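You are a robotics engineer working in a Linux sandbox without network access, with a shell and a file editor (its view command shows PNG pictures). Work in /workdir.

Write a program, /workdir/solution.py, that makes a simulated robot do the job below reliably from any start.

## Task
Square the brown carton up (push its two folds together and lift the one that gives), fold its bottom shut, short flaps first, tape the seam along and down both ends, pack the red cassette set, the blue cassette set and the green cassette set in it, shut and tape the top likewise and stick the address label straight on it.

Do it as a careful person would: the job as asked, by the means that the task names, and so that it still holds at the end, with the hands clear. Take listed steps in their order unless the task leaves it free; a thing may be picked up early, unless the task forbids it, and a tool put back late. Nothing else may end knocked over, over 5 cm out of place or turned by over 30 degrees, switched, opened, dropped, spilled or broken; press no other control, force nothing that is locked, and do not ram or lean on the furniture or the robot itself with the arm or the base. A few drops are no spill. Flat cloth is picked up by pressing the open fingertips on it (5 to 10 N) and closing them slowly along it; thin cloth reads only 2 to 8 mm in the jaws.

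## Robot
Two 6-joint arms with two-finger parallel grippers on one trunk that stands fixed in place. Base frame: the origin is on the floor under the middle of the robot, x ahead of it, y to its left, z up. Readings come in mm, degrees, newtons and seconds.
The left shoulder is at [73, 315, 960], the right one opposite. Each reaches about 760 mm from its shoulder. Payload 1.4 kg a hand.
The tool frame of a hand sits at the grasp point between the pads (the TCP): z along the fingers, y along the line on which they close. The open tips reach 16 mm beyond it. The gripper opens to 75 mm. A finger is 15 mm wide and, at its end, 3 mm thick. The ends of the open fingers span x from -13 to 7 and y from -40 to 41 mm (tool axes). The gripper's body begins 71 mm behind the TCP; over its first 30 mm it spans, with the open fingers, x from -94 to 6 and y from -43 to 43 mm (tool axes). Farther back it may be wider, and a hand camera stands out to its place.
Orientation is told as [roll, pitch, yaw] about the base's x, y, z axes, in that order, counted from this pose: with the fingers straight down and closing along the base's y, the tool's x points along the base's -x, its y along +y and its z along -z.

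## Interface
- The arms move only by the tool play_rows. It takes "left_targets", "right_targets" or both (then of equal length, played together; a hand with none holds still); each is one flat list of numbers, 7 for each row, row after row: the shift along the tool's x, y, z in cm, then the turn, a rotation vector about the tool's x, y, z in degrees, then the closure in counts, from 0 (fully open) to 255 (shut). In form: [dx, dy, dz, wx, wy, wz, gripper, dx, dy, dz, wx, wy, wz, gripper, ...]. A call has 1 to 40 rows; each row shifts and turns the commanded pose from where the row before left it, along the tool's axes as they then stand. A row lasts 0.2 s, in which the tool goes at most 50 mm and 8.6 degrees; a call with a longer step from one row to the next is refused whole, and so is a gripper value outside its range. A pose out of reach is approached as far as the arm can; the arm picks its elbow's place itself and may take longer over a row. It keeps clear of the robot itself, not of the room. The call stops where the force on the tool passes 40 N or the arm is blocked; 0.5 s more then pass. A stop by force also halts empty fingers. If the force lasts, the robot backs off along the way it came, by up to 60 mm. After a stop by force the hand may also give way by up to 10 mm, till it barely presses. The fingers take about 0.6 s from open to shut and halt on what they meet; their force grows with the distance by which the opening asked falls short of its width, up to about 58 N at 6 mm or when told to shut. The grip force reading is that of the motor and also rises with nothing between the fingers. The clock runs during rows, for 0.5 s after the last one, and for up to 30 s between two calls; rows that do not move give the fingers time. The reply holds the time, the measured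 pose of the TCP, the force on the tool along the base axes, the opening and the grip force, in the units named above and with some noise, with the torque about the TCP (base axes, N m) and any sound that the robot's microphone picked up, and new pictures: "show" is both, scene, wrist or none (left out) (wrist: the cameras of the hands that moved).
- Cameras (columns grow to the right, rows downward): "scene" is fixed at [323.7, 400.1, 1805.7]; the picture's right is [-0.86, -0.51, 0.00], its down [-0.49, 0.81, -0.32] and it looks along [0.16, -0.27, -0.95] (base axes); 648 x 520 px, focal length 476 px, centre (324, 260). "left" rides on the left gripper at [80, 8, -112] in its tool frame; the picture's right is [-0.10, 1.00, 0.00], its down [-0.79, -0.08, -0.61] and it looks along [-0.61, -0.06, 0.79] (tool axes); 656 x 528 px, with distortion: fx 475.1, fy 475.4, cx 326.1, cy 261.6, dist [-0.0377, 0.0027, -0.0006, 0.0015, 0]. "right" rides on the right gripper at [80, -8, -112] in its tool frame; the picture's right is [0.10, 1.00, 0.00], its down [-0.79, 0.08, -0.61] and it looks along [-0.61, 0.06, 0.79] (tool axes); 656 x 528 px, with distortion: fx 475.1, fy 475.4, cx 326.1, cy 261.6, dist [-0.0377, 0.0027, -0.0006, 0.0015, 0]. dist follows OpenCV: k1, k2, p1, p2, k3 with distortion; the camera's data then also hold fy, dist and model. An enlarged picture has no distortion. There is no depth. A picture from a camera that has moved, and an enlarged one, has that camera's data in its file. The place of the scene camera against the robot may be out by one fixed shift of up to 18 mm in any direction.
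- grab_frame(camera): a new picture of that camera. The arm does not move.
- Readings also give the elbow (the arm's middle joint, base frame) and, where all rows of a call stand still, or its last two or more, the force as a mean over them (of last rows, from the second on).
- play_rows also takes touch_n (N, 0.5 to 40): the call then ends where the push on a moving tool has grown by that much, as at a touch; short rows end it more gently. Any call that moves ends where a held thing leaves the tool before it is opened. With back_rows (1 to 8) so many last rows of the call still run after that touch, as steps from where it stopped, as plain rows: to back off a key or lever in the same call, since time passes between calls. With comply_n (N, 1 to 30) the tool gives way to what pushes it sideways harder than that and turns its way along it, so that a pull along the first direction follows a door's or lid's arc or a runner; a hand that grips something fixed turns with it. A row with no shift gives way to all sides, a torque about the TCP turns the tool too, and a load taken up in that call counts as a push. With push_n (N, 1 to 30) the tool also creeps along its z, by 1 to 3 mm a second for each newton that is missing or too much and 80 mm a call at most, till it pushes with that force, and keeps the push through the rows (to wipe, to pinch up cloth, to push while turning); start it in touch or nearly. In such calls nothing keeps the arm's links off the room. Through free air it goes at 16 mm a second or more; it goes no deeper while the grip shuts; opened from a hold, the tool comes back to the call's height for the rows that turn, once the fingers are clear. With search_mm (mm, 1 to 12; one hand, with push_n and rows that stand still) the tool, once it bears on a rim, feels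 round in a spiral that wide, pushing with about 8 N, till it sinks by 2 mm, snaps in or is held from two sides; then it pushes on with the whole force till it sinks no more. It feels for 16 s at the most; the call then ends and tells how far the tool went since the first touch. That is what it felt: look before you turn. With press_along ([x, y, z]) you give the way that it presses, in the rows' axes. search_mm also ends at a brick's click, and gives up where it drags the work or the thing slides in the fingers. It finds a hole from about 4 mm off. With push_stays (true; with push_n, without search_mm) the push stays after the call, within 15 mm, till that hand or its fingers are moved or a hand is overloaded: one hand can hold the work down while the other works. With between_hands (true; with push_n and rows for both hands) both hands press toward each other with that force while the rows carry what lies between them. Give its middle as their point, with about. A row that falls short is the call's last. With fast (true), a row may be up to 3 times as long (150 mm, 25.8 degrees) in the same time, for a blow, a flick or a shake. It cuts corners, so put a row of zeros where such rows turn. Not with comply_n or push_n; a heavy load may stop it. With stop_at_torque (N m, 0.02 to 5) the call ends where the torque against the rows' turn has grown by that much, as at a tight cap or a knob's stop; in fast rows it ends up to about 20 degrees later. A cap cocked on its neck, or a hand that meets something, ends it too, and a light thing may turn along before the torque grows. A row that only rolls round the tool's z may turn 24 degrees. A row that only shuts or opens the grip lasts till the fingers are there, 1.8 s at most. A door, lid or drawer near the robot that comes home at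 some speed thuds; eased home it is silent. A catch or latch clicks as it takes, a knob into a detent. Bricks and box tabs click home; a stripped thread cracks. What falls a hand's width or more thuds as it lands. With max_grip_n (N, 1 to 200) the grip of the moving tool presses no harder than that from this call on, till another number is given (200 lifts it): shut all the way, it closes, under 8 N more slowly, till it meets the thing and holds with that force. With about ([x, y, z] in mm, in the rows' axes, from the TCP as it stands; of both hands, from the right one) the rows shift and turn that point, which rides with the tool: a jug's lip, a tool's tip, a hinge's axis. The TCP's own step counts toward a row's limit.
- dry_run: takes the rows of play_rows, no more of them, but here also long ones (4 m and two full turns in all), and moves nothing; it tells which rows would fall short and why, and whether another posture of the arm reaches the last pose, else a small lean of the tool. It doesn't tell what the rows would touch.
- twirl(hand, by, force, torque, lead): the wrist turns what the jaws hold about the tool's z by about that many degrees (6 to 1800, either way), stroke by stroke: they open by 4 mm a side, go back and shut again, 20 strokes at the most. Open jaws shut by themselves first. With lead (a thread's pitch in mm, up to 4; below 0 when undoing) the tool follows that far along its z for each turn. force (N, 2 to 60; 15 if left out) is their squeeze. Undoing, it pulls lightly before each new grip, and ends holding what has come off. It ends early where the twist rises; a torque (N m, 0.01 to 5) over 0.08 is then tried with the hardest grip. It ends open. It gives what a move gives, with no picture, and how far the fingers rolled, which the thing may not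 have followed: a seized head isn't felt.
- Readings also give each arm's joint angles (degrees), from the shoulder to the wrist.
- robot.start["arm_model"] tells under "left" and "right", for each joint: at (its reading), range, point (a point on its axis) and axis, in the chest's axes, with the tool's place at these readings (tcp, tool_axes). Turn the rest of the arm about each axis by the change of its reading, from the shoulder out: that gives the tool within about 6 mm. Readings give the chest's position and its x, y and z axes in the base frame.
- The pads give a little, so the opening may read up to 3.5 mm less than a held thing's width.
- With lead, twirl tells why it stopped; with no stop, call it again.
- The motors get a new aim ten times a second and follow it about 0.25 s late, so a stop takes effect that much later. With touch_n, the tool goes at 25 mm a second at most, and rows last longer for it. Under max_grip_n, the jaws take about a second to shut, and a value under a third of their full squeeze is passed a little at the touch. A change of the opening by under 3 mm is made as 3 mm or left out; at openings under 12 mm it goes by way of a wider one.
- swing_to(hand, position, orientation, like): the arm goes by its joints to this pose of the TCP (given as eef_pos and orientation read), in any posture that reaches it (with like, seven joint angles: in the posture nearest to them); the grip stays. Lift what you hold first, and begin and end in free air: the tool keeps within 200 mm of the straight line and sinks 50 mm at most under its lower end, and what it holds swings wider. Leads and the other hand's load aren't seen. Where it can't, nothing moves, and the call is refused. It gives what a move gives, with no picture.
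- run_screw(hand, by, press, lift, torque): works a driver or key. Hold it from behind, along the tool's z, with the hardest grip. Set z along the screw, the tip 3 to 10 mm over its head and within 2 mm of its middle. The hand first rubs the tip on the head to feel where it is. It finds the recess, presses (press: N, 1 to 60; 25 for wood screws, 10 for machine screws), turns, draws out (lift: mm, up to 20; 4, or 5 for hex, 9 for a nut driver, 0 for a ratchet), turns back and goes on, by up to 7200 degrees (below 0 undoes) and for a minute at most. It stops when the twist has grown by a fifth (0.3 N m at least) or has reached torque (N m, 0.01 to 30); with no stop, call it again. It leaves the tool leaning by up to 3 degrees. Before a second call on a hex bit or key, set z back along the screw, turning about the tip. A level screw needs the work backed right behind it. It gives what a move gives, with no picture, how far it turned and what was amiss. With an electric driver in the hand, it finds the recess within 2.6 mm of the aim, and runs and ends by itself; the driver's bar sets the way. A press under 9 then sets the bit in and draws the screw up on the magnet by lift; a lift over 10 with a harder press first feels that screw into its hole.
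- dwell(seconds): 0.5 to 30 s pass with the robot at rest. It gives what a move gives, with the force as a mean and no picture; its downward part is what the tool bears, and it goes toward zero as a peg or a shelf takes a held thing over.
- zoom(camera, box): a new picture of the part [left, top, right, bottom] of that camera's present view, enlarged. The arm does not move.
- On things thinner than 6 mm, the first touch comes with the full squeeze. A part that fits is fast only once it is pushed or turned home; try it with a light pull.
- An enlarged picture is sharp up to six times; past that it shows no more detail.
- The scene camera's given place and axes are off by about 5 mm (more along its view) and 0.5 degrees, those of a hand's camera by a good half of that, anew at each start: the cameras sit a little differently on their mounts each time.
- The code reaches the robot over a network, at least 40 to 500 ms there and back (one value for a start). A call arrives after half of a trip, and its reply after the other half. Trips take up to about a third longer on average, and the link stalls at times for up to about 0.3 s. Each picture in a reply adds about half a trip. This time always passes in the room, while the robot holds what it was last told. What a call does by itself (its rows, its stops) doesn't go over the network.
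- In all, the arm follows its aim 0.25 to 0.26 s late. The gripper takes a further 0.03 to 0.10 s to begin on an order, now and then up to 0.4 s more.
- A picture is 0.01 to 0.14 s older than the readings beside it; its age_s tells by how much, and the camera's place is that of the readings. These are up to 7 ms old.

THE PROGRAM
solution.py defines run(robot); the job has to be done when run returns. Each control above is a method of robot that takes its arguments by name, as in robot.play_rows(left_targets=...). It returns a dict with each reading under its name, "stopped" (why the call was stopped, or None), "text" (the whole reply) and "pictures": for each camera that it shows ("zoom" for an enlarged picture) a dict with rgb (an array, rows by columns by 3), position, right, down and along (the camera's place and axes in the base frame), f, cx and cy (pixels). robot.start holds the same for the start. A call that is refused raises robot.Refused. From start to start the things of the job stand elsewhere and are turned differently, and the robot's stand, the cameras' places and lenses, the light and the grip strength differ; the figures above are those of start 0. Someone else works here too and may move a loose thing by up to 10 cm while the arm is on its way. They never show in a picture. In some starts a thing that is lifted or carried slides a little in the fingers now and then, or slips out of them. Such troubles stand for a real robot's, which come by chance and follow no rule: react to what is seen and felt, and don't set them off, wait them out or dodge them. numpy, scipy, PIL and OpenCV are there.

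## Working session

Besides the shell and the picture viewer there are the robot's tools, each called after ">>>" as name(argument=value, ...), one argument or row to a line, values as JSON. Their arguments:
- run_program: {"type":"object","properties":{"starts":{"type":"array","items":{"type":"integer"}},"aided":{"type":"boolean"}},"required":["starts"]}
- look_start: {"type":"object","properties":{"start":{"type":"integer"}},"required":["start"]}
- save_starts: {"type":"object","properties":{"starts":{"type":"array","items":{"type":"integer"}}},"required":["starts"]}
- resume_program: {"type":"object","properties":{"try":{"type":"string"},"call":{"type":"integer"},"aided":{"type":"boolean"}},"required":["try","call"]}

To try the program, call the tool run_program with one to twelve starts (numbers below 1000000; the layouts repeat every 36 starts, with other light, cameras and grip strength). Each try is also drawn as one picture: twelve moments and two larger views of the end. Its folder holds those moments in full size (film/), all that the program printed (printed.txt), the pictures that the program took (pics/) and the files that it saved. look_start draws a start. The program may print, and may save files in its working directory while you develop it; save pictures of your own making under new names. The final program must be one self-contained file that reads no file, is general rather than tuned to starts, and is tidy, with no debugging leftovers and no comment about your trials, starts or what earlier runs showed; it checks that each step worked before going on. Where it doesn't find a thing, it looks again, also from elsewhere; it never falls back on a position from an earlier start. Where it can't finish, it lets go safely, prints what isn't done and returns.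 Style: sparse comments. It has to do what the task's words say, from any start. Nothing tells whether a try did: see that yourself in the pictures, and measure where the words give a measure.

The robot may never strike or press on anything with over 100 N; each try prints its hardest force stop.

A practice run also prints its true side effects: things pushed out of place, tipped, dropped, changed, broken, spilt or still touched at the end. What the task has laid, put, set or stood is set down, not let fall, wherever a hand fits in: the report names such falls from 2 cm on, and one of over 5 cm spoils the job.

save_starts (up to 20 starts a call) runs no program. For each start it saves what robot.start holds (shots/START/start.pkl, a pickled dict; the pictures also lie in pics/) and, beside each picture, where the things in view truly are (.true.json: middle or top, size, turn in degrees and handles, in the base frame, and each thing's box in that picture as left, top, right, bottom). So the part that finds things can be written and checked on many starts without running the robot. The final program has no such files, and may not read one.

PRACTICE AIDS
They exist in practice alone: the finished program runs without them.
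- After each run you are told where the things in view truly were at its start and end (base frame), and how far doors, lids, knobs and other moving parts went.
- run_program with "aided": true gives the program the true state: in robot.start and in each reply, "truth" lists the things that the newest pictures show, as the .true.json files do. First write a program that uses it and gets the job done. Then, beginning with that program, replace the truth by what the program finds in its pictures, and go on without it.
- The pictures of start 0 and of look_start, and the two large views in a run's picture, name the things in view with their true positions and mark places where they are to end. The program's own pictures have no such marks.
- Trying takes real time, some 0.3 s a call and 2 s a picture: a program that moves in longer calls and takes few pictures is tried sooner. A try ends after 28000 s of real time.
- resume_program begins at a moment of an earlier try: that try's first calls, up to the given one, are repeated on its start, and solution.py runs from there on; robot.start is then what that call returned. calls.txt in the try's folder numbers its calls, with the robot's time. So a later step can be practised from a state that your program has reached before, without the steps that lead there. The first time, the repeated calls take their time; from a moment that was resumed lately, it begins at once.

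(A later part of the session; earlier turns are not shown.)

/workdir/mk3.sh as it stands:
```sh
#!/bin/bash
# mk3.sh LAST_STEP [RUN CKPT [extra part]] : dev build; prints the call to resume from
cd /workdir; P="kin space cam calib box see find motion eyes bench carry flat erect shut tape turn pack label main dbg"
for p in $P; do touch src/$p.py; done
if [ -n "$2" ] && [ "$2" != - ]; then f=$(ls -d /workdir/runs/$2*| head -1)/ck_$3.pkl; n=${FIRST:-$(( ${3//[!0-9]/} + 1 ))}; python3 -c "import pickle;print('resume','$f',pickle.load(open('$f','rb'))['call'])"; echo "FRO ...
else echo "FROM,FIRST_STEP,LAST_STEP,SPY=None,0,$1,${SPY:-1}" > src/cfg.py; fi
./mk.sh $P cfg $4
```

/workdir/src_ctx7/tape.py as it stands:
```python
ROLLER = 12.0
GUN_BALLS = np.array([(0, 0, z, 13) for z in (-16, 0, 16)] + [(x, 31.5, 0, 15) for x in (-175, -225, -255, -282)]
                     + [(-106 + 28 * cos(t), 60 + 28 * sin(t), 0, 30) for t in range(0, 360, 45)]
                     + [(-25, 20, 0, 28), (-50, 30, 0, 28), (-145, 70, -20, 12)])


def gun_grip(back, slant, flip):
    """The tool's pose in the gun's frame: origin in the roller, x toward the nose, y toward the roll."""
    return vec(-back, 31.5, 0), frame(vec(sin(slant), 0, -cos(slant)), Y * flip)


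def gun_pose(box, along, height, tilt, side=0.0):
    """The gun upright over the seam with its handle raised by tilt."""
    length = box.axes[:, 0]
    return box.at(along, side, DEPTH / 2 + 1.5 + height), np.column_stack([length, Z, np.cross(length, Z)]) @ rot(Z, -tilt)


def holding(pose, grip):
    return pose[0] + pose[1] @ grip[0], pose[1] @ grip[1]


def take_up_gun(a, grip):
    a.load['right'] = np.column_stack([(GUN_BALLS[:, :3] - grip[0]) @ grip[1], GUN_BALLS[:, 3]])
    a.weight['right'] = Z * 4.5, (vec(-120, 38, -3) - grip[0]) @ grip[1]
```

```bash
cd /workdir && cat src/tape.py
```

```text
ROLLER = vec(141, -51.5, 0)
GUN_BALLS = np.array([(0, 0, z, 13) for z in (-16, 0, 16)] + [(x, 31.5, 0, 15) for x in (-175, -225, -255, -282)]
                     + [(-106 + 28 * cos(t), 60 + 28 * sin(t), 0, 30) for t in range(0, 360, 45)]
                     + [(-25, 20, 0, 28), (-50, 30, 0, 28), (-145, 70, -20, 12)])
# The tool's pose in the gun's frame, which has its origin in the roller, x toward the nose and y toward the roll.
GUN_GRIP = vec(-178, 31.5, 0), frame(vec(sin(18), 0, -cos(18)), -Y)
GUN_WEIGHT, GUN_MIDDLE = 4.5, vec(-120, 38, -3)
# The roller's way: along the carton, over its top, the handle's tilt, and the push along the carton and up.
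DOWN_FAR = [(135, 35, 80, 0, 0), (130, -50, 80, 0, 0)]
UP_FAR = [(116, -50, 80, -5, 0), (116, -36, 80, -5, 1.3), (116, -20, 80, -5, 1.3), (116, -4, 80, -5, 1.3)]
OVER_FAR = [(120, -2, 80, 0, 0), (118, 19, 78, 0, 0), (98, 19, 75, 0, 0), (98, 12, 75, 0, -6), (72, 12, 72, -1.5, -6)]
ALONG = [(x, 12, tilt, -1.5, -6) for x, tilt in ((50, 62), (20, 55), (-10, 50), (-40, 45), (-70, 38), (-97, 35))]
OVER_NEAR = [(-104, 16, 35, 0, 0), (-128, 15, 35, 0, 0), (-128, -17, 32, 0, 0)]
DOWN_NEAR = [(-116, -17, 32, 5, 0), (-116, -32, 32, 5, -1.3), (-116, -46, 32, 5, -1.3)]
CUT = [(-122, -46, 32, 0, 0), (-124, -46, 50, 0, 0), (-140, -25, 50, 0, 0), (-140, 90, 55, 0, 0)]


def gun_pose(box, along, height, tilt):
    """The gun upright over the seam with its handle raised by tilt."""
    length = box.axes[:, 0]
    return box.at(along, 0, DEPTH / 2 + 1.5 + height), np.column_stack([length, Z, np.cross(length, Z)]) @ rot(Z, -tilt)


def gun_load():
    return np.column_stack([(GUN_BALLS[:, :3] - GUN_GRIP[0]) @ GUN_GRIP[1], GUN_BALLS[:, 3]])


def gun_way(box, way):
    return map(np.array, zip(*(holding(gun_pose(box, *k[:3]), GUN_GRIP) for k in way)))


def taping_plan(a, box, blocks):
    ps, Rs = gun_way(box, DOWN_FAR + OVER_FAR[3:] + ALONG[1::2] + OVER_NEAR[2:] + DOWN_NEAR[2:] + CUT[1:])
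    return a.score('right', ps[None], Rs[None], 22, blocks, [box.body(False)], False, gun_load())


def gun_on_table(b):
    return vec(*b.gun[:2], TABLE + 29) + rot(Z, b.gun[2]) @ ROLLER, rot(Z, b.gun[2])


def gun_again(b, views):
    """Where the gun lies now, first sought where it lay."""
    others = b.solids('gun')
    pose = best_fit(lambda k: gun_parts(*k)[:1], [b.gun], (4, 4, 2), views, 'red', [*others, gun_parts(*b.gun)[1]], 4, least=0.6)
    return find_gun(views, others) if pose is None else pose


def gun_reach(b, blocks):
    """The hand's pose at the lying gun. Far out the fingers lean, and the gun rolls into line with them as it rises.

    Also returns how far the handle has to rise for that, and a score."""
    (p, R), leans = holding(gun_on_table(b), GUN_GRIP), np.arange(0, 45, 4)
    ps, Rs = p + np.outer(sin(leans), Z * 6), rot(heading(b.gun[2]), leans) @ R
    around = b.blocks('gun', 'carton', *ORDER) + blocks
    score = np.minimum(b.a.score('right', ps[:, None] + np.outer((0, 75), Z), repeated(Rs, 2), 52, around, other=False), 8) - leans / 8
    best = np.argmax(score)
    return ps[best], Rs[best], 38 * sin(leans[best]), score[best]


def gun_hindrance(b, box):
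    return gun_reach(b, [])[3] - gun_reach(b, [box.body()])[3]


def take_gun(b):
    """Lifts the gun by its handle."""
    a = b.a
    for _ in range(5):
        old, (p, R, *_) = b.gun, gun_reach(b, carton_parts(b.box))
        a.closure['right'] = counts(52)
        a.reach('right', p + Z * 75, R, parts(b))
        pose = gun_again(b, [b.e.hand('right'), b.e.scene(p, 450)])
        note('gun', old, pose)
        b.set_gun(b.search('tape gun', lambda views: gun_again(b, views), p, ['right']) if pose is None else pose)
        if pose is None or norm(b.gun - old) > 12:
            continue
        p, R, rise, score = gun_reach(b, carton_parts(b.box))
        note('gun reach', rise, score)
        a.move('right', p + Z * 45, R)
        a.move('right', p, speed=12)
        a.settle('right', p, np.zeros(3), 1.5)
        if 17 < a.grip('right', 0, max_grip_n=12) < 27 + rise:
            a.play({'right': [(p + Z * rise * share, R) for share in (0.3, 0.6, 1, 1)]}, max_grip_n=200)
            a.hold('right', gun_load(), GUN_WEIGHT, (GUN_MIDDLE - GUN_GRIP[0]) @ GUN_GRIP[1])
            del b.things['gun'], b.things['gun handle']
            if b.gun_left is not None and norm((b.gun - b.gun_left)[:2]) > 25:
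                b.gun_home = b.gun
            b.gun_left = None
            a.play({'right': glide(a.aim['right'], (p + Z * 35, R), 8) + glide((p + Z * 35, R), (p + Z * 70, R), 15)})
            note('gun lifted', a.opening('right'))
            return
        a.grip('right', 52)
        a.move('right', p + Z * 75, R)
    raise Trouble('the tape gun could not be gripped')


def put_gun_back(b):
    """Lays the gun where it belongs; if that is far out, a little nearer."""
    b.gun = b.gun_home
    b.gun = b.gun_home + unit((FOOT['right'] - b.gun) * (1, 1, 0)) * min(gun_reach(b, [])[2], 14)
    a, (p, R, rise, _) = b.a, gun_reach(b, carton_parts(b.box))
    a.reach('right', p + Z * 60, R, parts(b))
    a.move('right', p + Z * (rise + 8), speed=12)
    a.shift('right', -Z * 6, speed=3)
    a.hold('right', None)
    a.play({'right': [(p + Z * (rise - 1), R)] * 2 + [(p + Z * rise * share, R, counts(52 - 30 * share)) for share in np.linspace(0.9, 0, 8)]})
    a.shift('right', Z * 80)
    b.set_gun(b.gun)
    b.gun_left = b.gun


class Roller:
    """Leads the gun's roller over the carton; slip is where it truly is less where it reads, in the carton's axes."""

    def __init__(self, b):
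        self.b, self.slip, self.at = b, np.zeros(3), -GUN_GRIP[0] @ GUN_GRIP[1]

    def pose(self, along, height, tilt, push, lift):
        box = self.b.box
        p, R = holding(gun_pose(box, along, height, tilt), GUN_GRIP)
        return braced('right', p - box.axes @ self.slip, R, box.axes[:, 0] * push + Z * lift, self.at)

    def miss(self, along, height, *_):
        """What the roller lacks of that place, in the carton's axes."""
        box = self.b.box
        return (gun_pose(box, along, height, 0)[0] - self.b.a.point('right', self.at)) @ box.axes - self.slip

    def follow(self, way):
        """Returns how many lengths of tape were heard to come off the roll."""
        a, stops = self.b.a, [self.b.a.aim['right']] + [self.pose(*k) for k in way]
        if a.play({'right': through(stops, 8, 4, self.at)}):
            raise Blocked('the tape gun is held up')
        gspy(self.b, GUN_GRIP, way[-1]); note('      slip', self.slip, 'miss', self.miss(*way[-1]), a.heard)
        return a.heard.count('rip')

    def press(self, place, axis):
        """Presses on a face, which shows where the roller is along that axis."""
        rips = self.follow([place])
        self.slip[axis] += np.clip(self.miss(*place)[axis], -14, 14)
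        return rips + self.follow([place])

    def line_up(self):
        """Lines the roller up with the seam, by the camera of the hand that holds the flaps."""
        b, sides = self.b, np.arange(-60, 60.1, 0.5)
        view, box = b.e.hand('left'), b.box
        turns, spans = np.arange(-8, 8.1, 0.5), np.arange(-20, 96, 2.0)
        lines = box.at(0, 0, DEPTH / 2 + 1.5) + (rot(Z, turns) @ box.axes[:, 0])[:, None] * spans[:, None]
        strips = lines[:, None] + np.outer(sides, box.axes[:, 1])[:, None]
        light, free = (vec(*(view.sample(image, strip) for strip in strips)) for image in (view.tones()[..., 1], view.free))
        dips = ((ndimage.median_filter(light, (1, 31, 1)) - light) * ndimage.minimum_filter1d(free, 15, 1)).mean(-1)
        turn, side = np.unravel_index(np.argmax(ndimage.uniform_filter1d(dips, 5)), dips.shape)
        note('seam', turns[turn], sides[side], dips.max())
        if dips.max() > 0.12:
            b.set_box(box.but(middle=box.at(0, sides[side], 0), axes=rot(Z, turns[turn]) @ box.axes))
        box, roller = b.box, b.a.point('right', self.at)
        lines = (roller - box.axes[:, 0] * 12 + np.outer(np.arange(-4, 16), Z))[:, None] + np.outer(sides, box.axes[:, 1])
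        tape = view.sample(view.mask('tape'), lines).mean(0)
        match = np.convolve(tape, np.r_[[-1] * 16, [1] * 100, [-1] * 16] / 100, 'same')
        note('roller', sides[np.argmax(match)], match.max())
        if match.max() > 0.4:
            self.slip[1] = sides[np.argmax(match)]

    def tape_wall(self, clear, way):
        """Rolls over a wall; if no tape comes, again a little to either side."""
        for side in (0, 7, -14):
            self.slip[1] += side
            self.follow(clear)
            if self.press(way[0], 0) + self.follow(way[1:]):
                return True
            self.follow([(clear[-1][0], *way[-1][1:3], 0, 0)])
            clear = clear[-1:]
        self.slip[1] += 7
        return False


def hold_shut(b):
    """Presses both long flaps down with the open left hand; returns whether they lie flat."""
    a, box = b.a, b.box
    length, across = box.axes.T[:2]
    side = 0.5 * FLAP * (sin(box.folds[3]) - sin(box.folds[2]))
    heights, widths = vec(135, 105, 90, 75, 64, 56, 51, 50), vec(75, 75, 75, 70, 62, 54, 48, 48)
    tips = np.array([box.at(-20, side * share, h) for share, h in zip(np.clip((heights - 60) / 45, 0, 1), heights)])
    leans = np.array([frame(length * sin(t) - Z * cos(t), across) for t in (40, 45, 35)])
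    scores, ps, Rs = tip_plan(a, 'left', tips, leans, b.blocks('carton'), [box.body(False)], 75, other=True)
    score, _, axes = best_path((np.minimum(scores, (8, 7, 3)), ps, Rs))
    note('hold', score, axes[0].T @ box.axes)
    path = tip_path('left', tips, np.outer((0, 0, 3, 7, 10, 11, 12, 12), -Z), axes)
    a.closure['left'] = 0
    a.travel('left', *path[0], parts(b))
    if b.box_moved(['left']):
        return False
    a.play({'left': [(*pose, counts(width)) for pose, width in zip(path, widths) for _ in range(2)]})
    spy(b, 'held')
    note('tips', (a.point('left') - box.middle) @ box.axes)
    b.set_box(box.but(folds=(90, 90, 90, 90)))
    return a.point('left')[2] < box.middle[2] + DEPTH / 2 + 12


def pressing_plan(a, box, blocks):
    """The shut left hand bears on the top beside the seam, clear of the gun's way."""
    way = OVER_FAR[-1:] + ALONG[::2] + ALONG[-1:] + DOWN_NEAR[-1:] + CUT[1::2]
    right = arm_balls('right', inverse('right', *gun_way(box, way))[0], 22, gun_load())
    leans = hands(bearing(-box.axes[:, 1]) + vec(0, 15, 30, 45, 60), (25, 40, 55), range(-180, 1, 45))
    options = []
    for along in (-20, 20):
        score, ps, Rs = tip_plan(a, 'left', np.array([box.at(along, 57, h) for h in (95, 50)]), leans, blocks, [box.body(False)])
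        apart = gap_between(arm_balls('left', inverse('left', ps[:, 1:], Rs[:, 1:])[0], 0), right).min(-1)
        options.append(best_path((np.minimum(np.minimum(score, apart / 2 - 2), 9) - 2 * Rs[:, 0, 2, 2] - 1, ps, Rs)))
    return max(options, key=lambda option: option[0])


def press_top(b):
    a = b.a
    score, ps, Rs = pressing_plan(a, b.box, b.blocks('carton'))
    note('press', score, (ps[1] - b.box.middle) @ b.box.axes, Rs[0].T @ b.box.axes)
    a.closure['left'] = 255
    a.travel('left', ps[0], Rs[0], b.blocks())
    a.move('left', ps[1] + Z * 8, speed=12)
    a.move('left', *braced('left', ps[1], Rs[1], -Z * 13), speed=4)


def lay_strip(b):
    """Lays one strip up the far wall, along the seam and down the near wall; returns whether all of it was heard."""
    a, roller = b.a, Roller(b)
    a.reach('right', *roller.pose(*DOWN_FAR[0]), parts(b))
    a.level('right')
    if not hold_shut(b):
        return False
    roller.line_up()
    if not roller.tape_wall(DOWN_FAR, UP_FAR):
        roller.follow(DOWN_FAR[::-1])
        return False
    roller.follow(OVER_FAR[:3])
    rips = roller.press(OVER_FAR[3], 2) + roller.follow(OVER_FAR[4:])
    lift_off(a, 'left', b.box)
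    press_top(b)
    spy(b, 'pressed')
    rips += roller.follow(ALONG[:-1])
    roller.slip[2] += np.clip(roller.miss(*ALONG[-2])[2], -10, 10)
    for edge in ALONG[-1][0] + roller.miss(*ALONG[-2])[0] - vec(0, 5, 10):
        rips += roller.follow([(edge, *ALONG[-1][1:])])
        if roller.miss(*ALONG[-1])[2] > 6:
            break
    roller.slip[0] -= 9
    whole = roller.tape_wall(OVER_NEAR, DOWN_NEAR)
    roller.follow(CUT)
    return whole and rips >= 6


def lift_off(a, side, box):
    """Takes a hand that presses on the carton's top off it."""
    p, R = a.pose(side)
    if p[2] < box.middle[2] + DEPTH / 2 + 45:
        a.move(side, p + Z * 10, R, speed=5)
        a.shift(side, Z * 15 - R[:, 2] * 55)


def tape_contrast(view, points, across):
    """How far the picture at the points differs from that beside the strip; nan if they are hidden."""
    rows = points[:, None] + np.outer((-52, -44, -36, -12, -7, 9, 36, 44, 52), across)
    step = vec(-0.5, 1, -0.5) @ view.sample(view.tones(), rows).reshape(-1, 3, 3, 3).mean((0, 2))
    return norm(step) if view.sample(view.free, rows).min() > 0.9 else np.nan


def strip_lies(b):
    """Whether no bare card is seen along the seam or where the strip should end."""
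    box = b.box
    length, across = box.axes.T[:2]
    end = box.at(-LENGTH / 2 - 3.5, 0, DEPTH / 2) - np.outer((12, 20, 28), Z)
    hand_view, scene = b.e.look('left', end[1], b.blocks(), bearing(length), 40, 330), b.e.scene(box.middle)
    tops = [box.at(along, 0, DEPTH / 2 + 1.5) + np.outer((-12, 0, 12), length) for along in (-70, 0, 70)]
    seen = [np.fmax(*(tape_contrast(view, points, across) for view in (hand_view, scene))) for points in tops]
    if unit(end[1] - hand_view.p) @ length > 0.5:
        seen.append(tape_contrast(hand_view, end, across))
    note('contrast', np.multiply(seen, 100))
    return FAKE or not np.any(np.less(seen, 0.05))


def tape(b):
    """Tapes the upper end's seam and puts the gun back."""
    a, blocks = b.a, b.blocks('carton', 'gun')
    for _ in range(4):
        whole = False
        if min(taping_plan(a, b.box, blocks)[0], pressing_plan(a, b.box, blocks)[0], 10 - gun_hindrance(b, b.box)) < 3:
            bring_box(b, b.spot)
        try:
            take_gun(b)
            try:
                whole = lay_strip(b)
            except Blocked:
                a.shift('right', Z * 110)
            note('strip', whole)
            lift_off(a, 'left', b.box)
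            a.park('left', b.blocks())
            put_gun_back(b)
        except Slipped:
            a.hold('right', None)
            a.shift('right', Z * 60)
            lift_off(a, 'left', b.box)
            b.set_gun(b.search('tape gun', lambda views: gun_again(b, views), gun_on_table(b)[0]))
        if whole:
            b.see_box((8, 5, 1, 10))
            if strip_lies(b):
                return
        b.see_box((8, 5, 1, 10), [b.box.but(folds=(85, 85, 45, 45))])
    raise Trouble('the seam does not get taped')
```

```bash
cd /workdir && SPY=0 ./mk3.sh 12 - && cat src/carry.py
```

```text
# How far the fingers lean across a cassette set as they come down on it, how wide they stand, and how awkward that is.
TAKES = np.array([(0, 56, 0), (11, 61, 4.4), (-11, 61, 4.4), (22, 67, 8.8), (-22, 67, 8.8), (0, 44, 14)])
STRAIGHT_DOWN = np.outer((85, 12, 0), Z)


def cassette_grips(shifts, tilts=(0, 7, 14, 25)):
    """The tool's poses in a cassette set's frame."""
    grips = list(itertools.product(shifts, sorted({*tilts, *(-t for t in tilts)}), (1, -1)))
    return (np.array([vec(shift, 0, 26) for shift, _, _ in grips]),
            np.array([frame(vec(sin(tilt), 0, -cos(tilt)), Y * flip) for _, tilt, flip in grips]))


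def leaning(grips, lean):
    """The grips with the fingers leaning across the set, which tilts into line with them as they close."""
    return grips[0] - vec(0, 14 * sin(lean), 17 * abs(sin(lean))), rot(X, lean) @ grips[1]


def from_above(thing, grips, way):
    ps = thing.middle + grips[0] @ thing.axes.T
    return ps[:, None] + way, repeated(thing.axes @ grips[1], len(way))


def putting_scores(a, goal, grips, way, obstacles):
    return a.score('left', *from_above(goal, grips, way), 46, obstacles, other=False)


def taking_scores(b, colour, grips):
    way, around = np.outer((0, 30, 70), Z), b.blocks(colour)
    return np.array([b.a.score('left', *from_above(b.things[colour], leaning(grips, lean), way), width, around, other=False)
                     for lean, width, _ in TAKES])


def cassette_again(b, colour, views, least=0.58):
    """A cassette set as it stands or lies now, first sought where it was; or None."""
    old, others, masked = b.things[colour], b.solids(colour), b.blocks('carton', 'feeder', *ORDER)
    yaw, found, best = bearing(old.axes[:, 0]), None, least
    for form, anywhere in itertools.product((cassette, toppled), (False, True)):
        for guess in cassette_guesses(views, colour, form, others, masked) if anywhere else [(*old.middle[:2], yaw)]:
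            k, support, _ = fit(lambda k: [form(*k)], (*guess, 0), (6, 6, 4, 1.5), views, colour, others, 6)
            if support > best:
                found, best = form(*k[:2], yaw + wrap(k[2] - yaw, 180)), support + 0.05
            if best > 0.88:
                return found
    return found


def seek_cassette(b, colour):
    b.things[colour] = b.search(f'{colour} cassette set', lambda views: cassette_again(b, colour, views), b.things[colour].middle, ['left'])


def stays_put(b, colour):
    """With the left hand over a cassette set: finds it again and returns whether it is about as it was."""
    old = b.things[colour]
    now = cassette_again(b, colour, [b.e.hand('left'), b.e.scene(old.middle, 380)])
    if now is None:
        seek_cassette(b, colour)
        return False
    b.things[colour] = now
    return norm(now.middle - old.middle) < 12 and norm(rotvec(old.axes.T @ now.axes)) < 10


def glance(b):
    """Notes where the cassette sets, the gun and the feeder are if the fixed camera shows them elsewhere."""
    views = [b.e.scene(vec(470, y, TABLE), 600) for y in (300, -300)]
    for colour in (c for c in ORDER if c in b.things):
        now = cassette_again(b, colour, views, 0.68)
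        if now is not None and norm(now.middle - b.things[colour].middle) > 15:
            note('glance', colour, b.things[colour].middle, now.middle)
            b.things[colour] = now
    for again, old, keep in ((gun_again, b.gun, b.set_gun), (label_again, b.label, b.set_label)):
        pose = again(b, views)
        if pose is not None and 15 < norm(pose[:2] - old[:2]) < 130:
            note('glance', old, pose)
            keep(pose)


def hold_cassette(a, grip):
    centres = (np.array(list(itertools.product((-42, 0, 42), (0,), (-20, 20)))) - grip[0]) @ grip[1]
    a.hold('left', np.column_stack([centres, np.full(6, 23)]), 1.7, -grip[0] @ grip[1])


def lose_cassette(b, colour, grip):
    """Finds a set that has slipped out of the fingers, and whatever it may have struck."""
    a = b.a
    b.things[colour] = cassette(*a.point('left')[:2], bearing(a.pose('left')[1] @ grip[1][0]))
    a.hold('left', None)
    a.grip('left', 47)
    a.shift('left', Z * np.clip(TABLE + 160 - a.point('left')[2], 0, 100), speed=20)
    seek_cassette(b, colour)
    glance(b)


def scooping(thing, grip, side):
    """A toppled set all but fills the jaws: one finger goes down beside it and nudges it along while the other comes down."""
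    finger, poses = vec(0, 37.5 * side * np.sign(grip[1][2, 1]), 16), []
    for beside, up, roll in ((12, 70, 22), (12, 6, 22), (-5, 6, 22), (-9, 6, 12), (-13, 6, 0), (-13, 0, 0)):
        R = rot(X, side * roll) @ grip[1]
        poses.append(holding((thing.middle, thing.axes), (grip[0] + grip[1] @ finger + vec(0, up, side * beside) - R @ finger, R)))
    return poses


def path_score(a, poses, around):
    return a.score('left', *(np.array([x]) for x in zip(*poses)), 75, around[1:], around[:1], False)[0]


def scooping_plan(b, thing, around):
    """The grip on a toppled set and the side it is scooped from; and their score."""
    grips = [(vec(0, 3 + 16 * cos(tilt), 0), frame(vec(sin(tilt), -cos(tilt), 0), Z * flip)) for tilt in (0, 18, -18, 35, -35) for flip in (1, -1)]
    return first_good(itertools.product(grips, (1, -1)), [lambda option: path_score(b.a, scooping(thing, *option), around)], 5)


def righting_plan(b, colour, grip):
    """The poses by which the hand sets a scooped set down nearly upright and draws its finger out from under it."""
    thing, around = b.things[colour], b.blocks(colour)
    places, outlines = parking_places(b, floor_taken([b.things['carton']]))
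    places = sorted(itertools.compress(places, gap(outlines, around[1:]) > 45), key=lambda p: norm(p.middle - thing.middle))

    def way(place, roll):
        p, R = holding((place.middle, place.axes @ rot(X, 17) @ rot(Y, roll)), grip)
        return [(p + Z * 60, R), (p + Z * 2, R), (p + Z * 2 - unit(R[:, 2] * (1, 1, 0)) * 55, R)]

    def room_beyond(poses):
        fallen = vec(*(poses[1][0] + 1.2 * (poses[1][0] - poses[2][0]))[:2], TABLE + 20, 0)
        return min(inside(b.table, fallen), gap(fallen[None], around[1:])) - 55

    ways = (way(turned, roll) for place in places[::3] for turned in either_way(place) for roll in (0, 180))
    return first_good(ways, [room_beyond, lambda poses: path_score(b.a, poses, around)], 2.5)


def drag_cassette(b, colour):
    """Presses on a toppled set that cannot be scooped where it lies and slides it toward open table."""
    a, thing, around = b.a, b.things[colour], b.blocks(colour)
    rim, top, leans = outline(thing), thing.middle + Z * CASSETTE[1] / 2, hands(range(0, 360, 30), (10, 25, 40), range(-90, 91, 45))

    def merit(d):
        rims = rim + np.outer((0, 0.2, 0.4, 0.7, 1), (*d, 0))[:, None]
        room = np.minimum(gap(rims, around[1:]), inside(b.table, rims).min(-1) + 15)
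        return min(room[-1], 90) - abs(norm((top + d - FOOT['left'])[:2]) - 390) / 2 - 20 * max(0, min(room[0], 12) - room.min())

    def plan(d, side):
        tips = top + np.outer((0, 0, 0.5, 1, 1), d) + np.outer((45, 0, 0, 0, 45), Z)
        scores, ps, Rs = tip_plan(a, side, tips, leans, around, [])
        return best_path((np.minimum(scores, 6) - 2 * Rs[:, 0, 2, 2], ps, Rs))

    shifts = sorted((far * heading(yaw) for far in (60, 120) for yaw in range(0, 360, 20)), key=merit, reverse=True)[:6]
    (d, side), score = first_good(itertools.product(shifts, SIDES), [lambda option: plan(*option)[0]], 4)
    note('drag', colour, side, top, d, score)
    if score < 0:
        raise Trouble(f'the toppled {colour} cassette set is out of reach')
    _, ps, Rs = plan(d, side)
    a.closure[side] = 255
    a.reach(side, ps[0], Rs[0], b.blocks())
    a.move(side, ps[1] + Z * 15, speed=10)
    if a.feel(side, -Z, 28) is not None:
        start = a.pose(side)[0]
        a.play({side: [braced(side, start + d * t, Rs[0], -Z * 6) for t in np.linspace(0, 1, 22)]})
        b.things[colour] = Block(thing.middle + d, thing.axes, thing.size)
    a.move(side, a.pose(side)[0] + Z * 50, Rs[0], speed=10)
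    a.park('right', b.blocks())
    seek_cassette(b, colour)


def right_cassette(b, colour):
    """Stands a toppled cassette set on its long edge again, or at least brings it nearer to that."""
    a, ((grip, side), taking) = b.a, scooping_plan(b, b.things[colour], b.blocks(colour))
    way, putting = righting_plan(b, colour, grip) if taking >= 0 else (None, -np.inf)
    note('right', colour, taking, putting, grip[1][:, 2], way and way[1][0])
    if putting < -2:
        return drag_cassette(b, colour)
    a.closure['left'] = 0
    a.reach('left', *scooping(b.things[colour], grip, side)[0], b.blocks())
    a.level('left')
    if not stays_put(b, colour):
        return None
    poses = scooping(b.things[colour], grip, side)
    a.move('left', *poses[0])
    a.play({'left': through(poses[:2], 12) + through(poses[1:], 3, 2.5)})
    if not 66 < a.grip('left', 0, max_grip_n=14) < 74:
        a.grip('left', 75)
        a.move('left', *poses[0], speed=10)
        return seek_cassette(b, colour)
    hold_cassette(a, grip)
    try:
        a.shift('left', Z * 35, speed=10)
        a.travel('left', *way[0], b.blocks(colour))
        a.level('left')
        a.move('left', way[1][0] + Z * 14, speed=8)
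        a.feel('left', -Z, 30, 3)
    except Slipped:
        return lose_cassette(b, colour, grip)
    a.hold('left', None)
    b.things[colour] = cassette(*a.point('left')[:2], bearing(way[1][1] @ grip[1][0]))
    a.grip('left', 75)
    a.shift('left', -Z * 3, speed=2)
    a.shift('left', way[2][0] - way[1][0], speed=4)
    a.shift('left', Z * 40)
    return seek_cassette(b, colour)


def pick_cassette(b, colour, goals, way, obstacles, grips):
    """Grips a cassette set so that it can be set down at one of the goals; returns that goal and the grip, or None."""
    a, putting = b.a, np.array([putting_scores(b.a, g, grips, way, obstacles) for g in goals])[:, None]
    awkward = 6 * np.abs(grips[1][:, 0, 2]) + np.abs(grips[0][:, 0]) / 6 + TAKES[:, 2:]
    for _ in range(10):
        thing = b.things[colour]
        if thing.axes[2, 2] < 0.5:
            right_cassette(b, colour)
            continue
        scores = np.minimum(taking_scores(b, colour, grips) - 2, putting)
        table = np.minimum(scores, 7) * 3 - awkward - 0.3 * np.arange(len(goals))[:, None, None]
        g, i, k = np.unravel_index(np.argmax(table), table.shape)
        note('pick', colour, g, TAKES[i], grips[0][k], grips[1][k][:, 2], scores[g, i, k], goals[g].middle[:2])
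        if scores[g, i, k] < -1:
            return None
        grip, (lean, width, _) = (grips[0][k], grips[1][k]), TAKES[i]
        p, R = holding((thing.middle, thing.axes), leaning(grip, lean))
        a.closure['left'] = counts(width)
        a.reach('left', p + Z * 70, R, b.blocks())
        if not stays_put(b, colour):
            continue
        p, R = holding((b.things[colour].middle, b.things[colour].axes), leaning(grip, lean))
        a.move('left', p + Z * 45, R)
        if width < 50:
            a.level('left')
        if not a.move('left', p, speed=12) and 30 < a.grip('left', 0, max_grip_n=14) < 42 + abs(lean) / 1.5:
            hold_cassette(a, grip)
            return goals[g], grip
        a.grip('left', width)
        a.move('left', p + Z * 70, R)
        seek_cassette(b, colour)
    raise Trouble(f'the {colour} cassette set could not be gripped')


def lower_cassette(b, colour, stops, ready):
    """Takes the held set down by the stops; returns whether it got there, and else lifts it out again."""
    a = b.a
    a.travel('left', *stops[0], b.blocks(colour), margin=26)
    a.level('left')
    if not ready():
        return False
    stopped = a.play({'left': through(stops[:-1], 16) + glide(stops[-2], (stops[-1][0] - Z * 2, stops[-1][1]), 4)})
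    note('put', a.lag('left'), a.opening('left'), a.reply['left_grasp_force'])
    left = stops[-1][0] - a.pose('left')[0]
    if norm(left) < 14 or not stopped and norm(left[:2]) < 8 and norm(left) < 19:
        return True
    a.play({'left': through([a.pose('left')] + [stop for stop in stops[::-1] if stop[0][2] > a.pose('left')[0][2]], 16)})
    return False


def move_cassette(b, colour, goals, way, obstacles, grips, ready=lambda: True):
    """Carries a cassette set to one of the goals, to which way leads down; returns False if no grip serves.

    If the goal is not ready or free, the set goes back to where it stood."""
    a = b.a
    for _ in range(4):
        picked = pick_cassette(b, colour, goals, way, obstacles, grips)
        if picked is None:
            return False
        (goal, grip), home = picked, a.aim['left']
        p, R = holding((goal.middle, goal.axes), grip)
        stops = [(p + offset, R) for offset in way]
        try:
            a.shift('left', Z * 35, speed=10)
            if not lower_cassette(b, colour, stops, ready):
                goal, stops = None, [(home[0] + offset, home[1]) for offset in STRAIGHT_DOWN]
                lower_cassette(b, colour, stops, lambda: True)
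        except Slipped:
            lose_cassette(b, colour, grip)
            continue
        a.hold('left', None)
        a.grip('left', 47)
        a.play({'left': through(stops[::-1], 22)})
        if goal is None:
            raise Trouble(f'the place for the {colour} cassette set is not free')
        b.things[colour] = goal
        return True
    raise Trouble(f'the {colour} cassette set keeps slipping')


def floor_taken(blocks, plans=()):
    """The cells of the table that the blocks take, and the hands where their plans bring them as low as a cassette set."""
    taken = np.any([block.distance(GROUND + Z * (block.middle[2] - TABLE)) < 0 for block in blocks], 0).astype(np.uint8)
    for plan in plans:
        for side, path in plan.items():
            balls = arm_balls(side, inverse(side, *path)[0], 48).reshape(-1, 4)
            for *centre, radius in balls[balls[:, 2] - balls[:, 3] < TABLE + CASSETTE[2] + 12]:
                cv2.circle(taken, [int(i) for i in cells(vec(*centre))[::-1]], int(radius / CELL + 0.5), 1, -1)
    return taken > 0


def cells(points):
    index = np.clip(np.rint((points - GROUND[0, 0])[..., :2] / CELL).astype(int), 0, np.subtract(GROUND.shape[:2], 1))
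    return index[..., 0], index[..., 1]


def room_from(taken, outlines):
    return ndimage.distance_transform_edt(~taken, CELL)[cells(outlines[..., :3])].min(-1)


def parking_places(b, taken):
    """Free places at which the left hand can set a cassette set down and pick it up again, and their outlines."""
    grid = itertools.product(np.arange(b.table[0] + 32, 660, 20), np.arange(-100, 780, 20), range(0, 180, 30))
    places = [cassette(*pose) for pose in grid]
    outlines, reach = np.array([outline(p) for p in places]), np.array([p.middle - FOOT['left'] for p in places]) * (1, 1, 0)
    radial = np.abs((unit(reach) * [p.axes[:, 0] for p in places]).sum(1))
    free = ((room_from(taken, outlines) > 22) & (gap(outlines, b.blocks(*ORDER)[1:]) > 36) & (inside(b.table, outlines, (12, 18)).min(-1) > 0)
            & (norm(reach) > 235) & (norm(reach) < 475 + 55 * radial))
    return [p for p, ok in zip(places, free) if ok], outlines[free]


def clear_away(b, taken, wanted=None, also=()):
    """Sets the cassette sets that stand on taken cells down elsewhere, and off the wanted cells if it can be.

    Returns whether any was moved."""
    waiting = [c for c in ORDER if c in b.things]
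    todo = sorted((c for c in waiting if c in also or room_from(taken, outline(b.things[c])) < 10), key=lambda c: -b.things[c].middle[1])
    if not todo:
        return False
    b.a.park('right', b.blocks())
    places, outlines = parking_places(b, taken)
    apart = lambda blocks: gap(outlines, blocks) > 30
    lasting = room_from(taken if wanted is None else wanted, outlines) > 22
    for _ in range(8):
        colour, old = todo[0], b.things[todo[0]]
        free = np.flatnonzero(apart([b.things[c] for c in waiting if c != colour]))
        left = apart([b.things[c] for c in waiting if c not in todo]) * (1 + 3 * lasting) * (len(todo) > 1)
        cost = [norm(places[i].middle - old.middle) / 400 - 2 * lasting[i] - 3 * left @ apart([places[i]]) / (left.sum() + 1) for i in free]
        best = free[np.argsort(cost)]
        goals = [turned for i in (*best[:8], *best[8::9][:8]) for turned in either_way(places[i])]
        note('clear', colour, todo, len(places), len(free), lasting[free].sum())
        if goals and move_cassette(b, colour, goals, STRAIGHT_DOWN, b.blocks(colour), cassette_grips((0, -25, 25), (0, 12, 25, 38, 50))):
            todo.pop(0)
        else:
            todo = [c for c in waiting if c not in todo] + todo[1:] + todo[:1]
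        if not todo:
            return True
    raise Trouble('there is no room for the cassette sets')


def either_way(block):
    return [Block(block.middle, rot(Z, turn) @ block.axes, block.size) for turn in (0, 180)]
```

>>> run_program(
  starts=[120,121,122,123,124,125,126,127,128,129,130,131],
  aided=true,
)

```text
start 120: the program ran to its end; ended at 1283 s after 689 calls; force stops 0; side effects: none; picture: runs/084_start120/film.png
truly, at the start (base frame, mm): brown carton middle [365.0, -26.0, 742.0], turned -50.0 degrees; cassette set middle [515.0, 198.0, 776.0], turned 36.0 degrees; brown carton inside top [333.0, -53.0, 813.0], turned -50.0 degrees; cassette set middle [485.0, 329.0, 776.0], turned 64.0 degrees; cassette set middle [365.0, 204.0, 776.0], turned 5.0 degrees; address label middle [290.0, -374.0, 815.0], turned -99.0 degrees; brown carton left bottom flap middle [284.0, -54.0, 748.0], turned to 0.0 degrees (shut 90.0, open 0.0); brown carton front bottom flap middle [301.0, -80.0, 742.0], turned to 0.0 degrees (shut 90.0, open 0.0); brown carton left wall middle [346.0, -3.0, 748.0], turned to 2.0 degrees (shut 90.0, open 0.0); brown carton left top flap middle [407.0, 48.0, 748.0], turned to 0.0 degrees (shut 90.0, open 0.0); brown carton back bottom flap middle [391.0, -187.0, 751.0], turned to 0.0 degrees (shut 90.0, open 0.0); brown carton front top flap middle [429.0, 28.0, 742.0], turned to 0.0 degrees (shut 90.0, open 0.0); brown carton back wall middle [455.0, -133.0, 751.0], turned to 178.0 degrees (shut 90.0, open 0.0); brown carton back top flap middle [519.0, -79.0, 751.0], turned to 0.0 degrees (shut 90.0, open 0.0); label feeder middle [315.0, -378.0, 777.0], turned -99.0 degrees
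truly, at the end (base frame, mm): brown carton middle [449.0, -119.0, 790.0], turned 141.0 degrees; address label middle [479.0, -83.0, 840.0], turned -129.0 degrees; brown carton right top flap middle [442.0, -21.0, 834.0], turned to 89.9 degrees (shut 90.0, open 0.0); brown carton back top flap middle [516.0, -35.0, 838.0], turned to 90.2 degrees (shut 90.0, open 0.0); brown carton front top flap middle [471.0, -91.0, 838.0], turned to 90.2 degrees (shut 90.0, open 0.0); brown carton right wall middle [415.0, 1.0, 790.0], turned to 89.6 degrees (shut 90.0, open 0.0); brown carton left top flap middle [545.0, -105.0, 834.0], turned to 89.8 degrees (shut 90.0, open 0.0); brown carton back wall middle [539.0, -7.0, 790.0], turned to 90.4 degrees (shut 90.0, open 0.0); label feeder middle [315.0, -378.0, 777.0], turned -99.0 degrees; brown carton left wall middle [573.0, -127.0, 790.0], turned to 89.6 degrees (shut 90.0, open 0.0); red tape gun middle [526.0, -403.0, 769.0], turned -84.0 degrees
truly, parts that move: brown carton left bottom flap turns from 90 (shut) to 0 (open) degrees: 0 at the start, -1.5 to 99.1 on the way, 89.7 at the end; brown carton front bottom flap turns from 90 (shut) to 0 (open) degrees: 0 at the start, -1.5 to 90.3 on the way, 90 at the end; brown carton left wall turns from 90 (shut) to 0 (open) degrees: 2 at the start, 2 to 119.2 on the way, 89.6 at the end; brown carton left top flap turns from 90 (shut) to 0 (open) degrees: 0 at the start, 0 to 96.5 on the way, 89.8 at the end; brown carton back bottom flap turns from 90 (shut) to 0 (open) degrees: 0 at the start, -12.9 to 90.2 on the way, 90 at the end; brown carton front top flap turns from 90 (shut) to 0 (open) degrees: 0 at the start, -1.5 to 90.3 on the way, 90.2 at the end; brown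 carton back wall turns from 90 (shut) to 0 (open) degrees: 178 at the start, 60.8 to 178 on the way, 90.4 at the end; brown carton back top flap turns from 90 (shut) to 0 (open) degrees: 0 at the start, -0.3 to 90.2 on the way, 90.2 at the end

start 121: the program ran to its end; ended at 1306 s after 758 calls; force stops 0; side effects: none; picture: runs/084_start121/film.png
truly, at the start (base frame, mm): brown carton middle [487.0, 71.0, 742.0], turned -88.0 degrees; cassette set middle [334.0, 405.0, 776.0], turned -81.0 degrees; brown carton inside top [444.0, 70.0, 813.0], turned -88.0 degrees; cassette set middle [346.0, 212.0, 776.0], turned 174.0 degrees; cassette set middle [508.0, 344.0, 776.0], turned -116.0 degrees; address label middle [305.0, -424.0, 815.0], turned -71.0 degrees; brown carton back bottom flap middle [408.0, -72.0, 751.0], turned to 0.0 degrees (shut 90.0, open 0.0); brown carton left bottom flap middle [406.0, 98.0, 748.0], turned to 0.0 degrees (shut 90.0, open 0.0); brown carton front bottom flap middle [403.0, 68.0, 742.0], turned to 0.0 degrees (shut 90.0, open 0.0); brown carton left wall middle [485.0, 102.0, 748.0], turned to 2.0 degrees (shut 90.0, open 0.0); brown carton back wall middle [492.0, -68.0, 751.0], turned to 178.0 degrees (shut 90.0, open 0.0); brown carton left top flap middle [565.0, 105.0, 748.0], turned to 0.0 degrees (shut 90.0, open 0.0); brown carton back top flap middle [576.0, -65.0, 751.0], turned to 0.0 degrees (shut 90.0, open 0.0); brown carton front top flap middle [570.0, 75.0, 742.0], turned to 0.0 degrees (shut 90.0, open 0.0); label feeder middle [330.0, -416.0, 777.0], turned -71.0 degrees
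truly, at the end (base frame, mm): brown carton middle [482.0, -81.0, 790.0], turned 180.0 degrees; address label middle [479.0, -33.0, 840.0], turned -91.0 degrees; brown carton right top flap middle [416.0, -9.0, 834.0], turned to 89.9 degrees (shut 90.0, open 0.0); brown carton back top flap middle [482.0, 27.0, 838.0], turned to 90.2 degrees (shut 90.0, open 0.0); brown carton front top flap middle [482.0, -45.0, 838.0], turned to 90.2 degrees (shut 90.0, open 0.0); brown carton right wall middle [380.0, -9.0, 790.0], turned to 89.8 degrees (shut 90.0, open 0.0); brown carton left top flap middle [548.0, -9.0, 834.0], turned to 89.9 degrees (shut 90.0, open 0.0); brown carton back wall middle [482.0, 63.0, 790.0], turned to 90.2 degrees (shut 90.0, open 0.0); label feeder middle [330.0, -416.0, 777.0], turned -71.0 degrees; brown carton right bottom flap middle [416.0, -9.0, 745.0], turned to 89.7 degrees (shut 90.0, open 0.0); brown carton left wall middle [584.0, -9.0, 790.0], turned to 89.8 degrees (shut 90.0, open 0.0); red tape gun middle [530.0, -455.0, 769.0], turned -98.0 degrees; leaflet middle [754.0, -14.0, 873.0], turned -98.0 degrees
truly, parts that move: brown carton back bottom flap turns from 90 (shut) to 0 (open) degrees: 0 at the start, -14.1 to 90.1 on the way, 90 at the end; brown carton left bottom flap turns from 90 (shut) to 0 (open) degrees: 0 at the start, 0 to 102.4 on the way, 89.7 at the end; brown carton front bottom flap turns from 90 (shut) to 0 (open) degrees: 0 at the start, -0.5 to 90.4 on the way, 90 at the end; brown carton left wall turns from 90 (shut) to 0 (open) degrees: 2 at the start, 2 to 118.2 on the way, 89.8 at the end; brown carton back wall turns from 90 (shut) to 0 (open) degrees: 178 at the start, 61.8 to 178 on the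 way, 90.2 at the end; brown carton left top flap turns from 90 (shut) to 0 (open) degrees: 0 at the start, 0 to 95.7 on the way, 89.9 at the end; brown carton back top flap turns from 90 (shut) to 0 (open) degrees: 0 at the start, -0.7 to 90.3 on the way, 90.2 at the end; brown carton front top flap turns from 90 (shut) to 0 (open) degrees: 0 at the start, -1.5 to 90.3 on the way, 90.2 at the end

start 122: the program ran to its end; ended at 1111 s after 622 calls; force stops 0; side effects: none; picture: runs/084_start122/film.png
truly, at the start (base frame, mm): brown carton middle [506.0, 40.0, 742.0], turned -93.0 degrees; cassette set middle [473.0, 209.0, 776.0], turned 176.0 degrees; brown carton inside top [464.0, 42.0, 813.0], turned -93.0 degrees; cassette set middle [449.0, 292.0, 776.0], turned 26.0 degrees; cassette set middle [668.0, 323.0, 776.0], turned 89.0 degrees; address label middle [460.0, -263.0, 815.0], turned -101.0 degrees; brown carton back bottom flap middle [415.0, -95.0, 751.0], turned to 0.0 degrees (shut 90.0, open 0.0); brown carton right bottom flap middle [417.0, -125.0, 744.0], turned to -0.0 degrees (shut 90.0, open 0.0); brown carton front bottom flap middle [422.0, 45.0, 742.0], turned to 0.0 degrees (shut 90.0, open 0.0); brown carton left bottom flap middle [428.0, 74.0, 748.0], turned to 0.0 degrees (shut 90.0, open 0.0); brown carton back wall middle [498.0, -100.0, 751.0], turned to 178.0 degrees (shut 90.0, open 0.0); label feeder middle [486.0, -268.0, 777.0], turned -101.0 degrees; brown carton left wall middle [508.0, 70.0, 748.0], turned to 2.0 degrees (shut 90.0, open 0.0); brown carton back top flap middle [582.0, -104.0, 751.0], turned to 0.0 degrees (shut 90.0, open 0.0); brown carton front top flap middle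 [590.0, 36.0, 742.0], turned to 0.0 degrees (shut 90.0, open 0.0); brown carton left top flap middle [587.0, 66.0, 748.0], turned to 0.0 degrees (shut 90.0, open 0.0)
truly, at the end (base frame, mm): brown carton middle [427.0, 130.0, 790.0], turned -1.0 degrees; cassette set middle [478.0, 60.0, 783.0], turned 89.0 degrees; cassette set middle [430.0, 62.0, 780.0], turned -89.0 degrees; cassette set middle [378.0, 66.0, 803.0], turned 178.0 degrees; address label middle [460.0, -263.0, 815.0], turned -101.0 degrees; label feeder middle [486.0, -268.0, 777.0], turned -101.0 degrees; brown carton front top flap middle [427.0, 131.0, 874.0], turned to -0.5 degrees (shut 90.0, open 0.0)
truly, parts that move: brown carton back bottom flap turns from 90 (shut) to 0 (open) degrees: 0 at the start, -13.9 to 90.3 on the way, 90.1 at the end; brown carton right bottom flap turns from 90 (shut) to 0 (open) degrees: -0 at the start, -1.2 to 99.5 on the way, 89.8 at the end; brown carton front bottom flap turns from 90 (shut) to 0 (open) degrees: 0 at the start, -1.8 to 90.3 on the way, 90.1 at the end; brown carton left bottom flap turns from 90 (shut) to 0 (open) degrees: 0 at the start, 0 to 97.8 on the way, 89.8 at the end; brown carton back wall turns from 90 (shut) to 0 (open) degrees: 178 at the start, 62.8 to 178 on the way, 90.5 at the end; brown carton left wall turns from 90 (shut) to 0 (open) degrees: 2 at the start, 2 to 117.2 on the way, 89.5 at the end; brown carton back top flap turns from 90 (shut) to 0 (open) degrees: 0 at the start, -19.5 to 2.4 on the way, -6.1 at the end; brown carton front top flap turns from 90 (shut) to 0 (open) degrees: 0 at the start, -0.5 to 3.9 on the way, -0.5 at the end

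start 123: the program ran to its end; ended at 1432 s after 758 calls; force stops 0; side effects: none; picture: runs/084_start123/film.png
truly, at the start (base frame, mm): brown carton middle [415.0, 150.0, 742.0], turned -90.0 degrees; cassette set middle [420.0, 315.0, 776.0], turned 2.0 degrees; brown carton inside top [373.0, 150.0, 813.0], turned -90.0 degrees; cassette set middle [340.0, 389.0, 776.0], turned -14.0 degrees; cassette set middle [378.0, 522.0, 776.0], turned 9.0 degrees; address label middle [355.0, -230.0, 815.0], turned -90.0 degrees; brown carton back bottom flap middle [331.0, 10.0, 751.0], turned to 0.0 degrees (shut 90.0, open 0.0); brown carton back wall middle [415.0, 10.0, 751.0], turned to 178.0 degrees (shut 90.0, open 0.0); brown carton front bottom flap middle [331.0, 150.0, 742.0], turned to 0.0 degrees (shut 90.0, open 0.0); brown carton left bottom flap middle [335.0, 180.0, 748.0], turned to 0.0 degrees (shut 90.0, open 0.0); brown carton left wall middle [415.0, 180.0, 748.0], turned to 2.0 degrees (shut 90.0, open 0.0); brown carton back top flap middle [499.0, 10.0, 751.0], turned to 0.0 degrees (shut 90.0, open 0.0); label feeder middle [381.0, -230.0, 777.0], turned -90.0 degrees; brown carton front top flap middle [499.0, 150.0, 742.0], turned to 0.0 degrees (shut 90.0, open 0.0); brown carton left top flap middle [495.0, 180.0, 748.0], turned to 0.0 degrees (shut 90.0, open 0.0)
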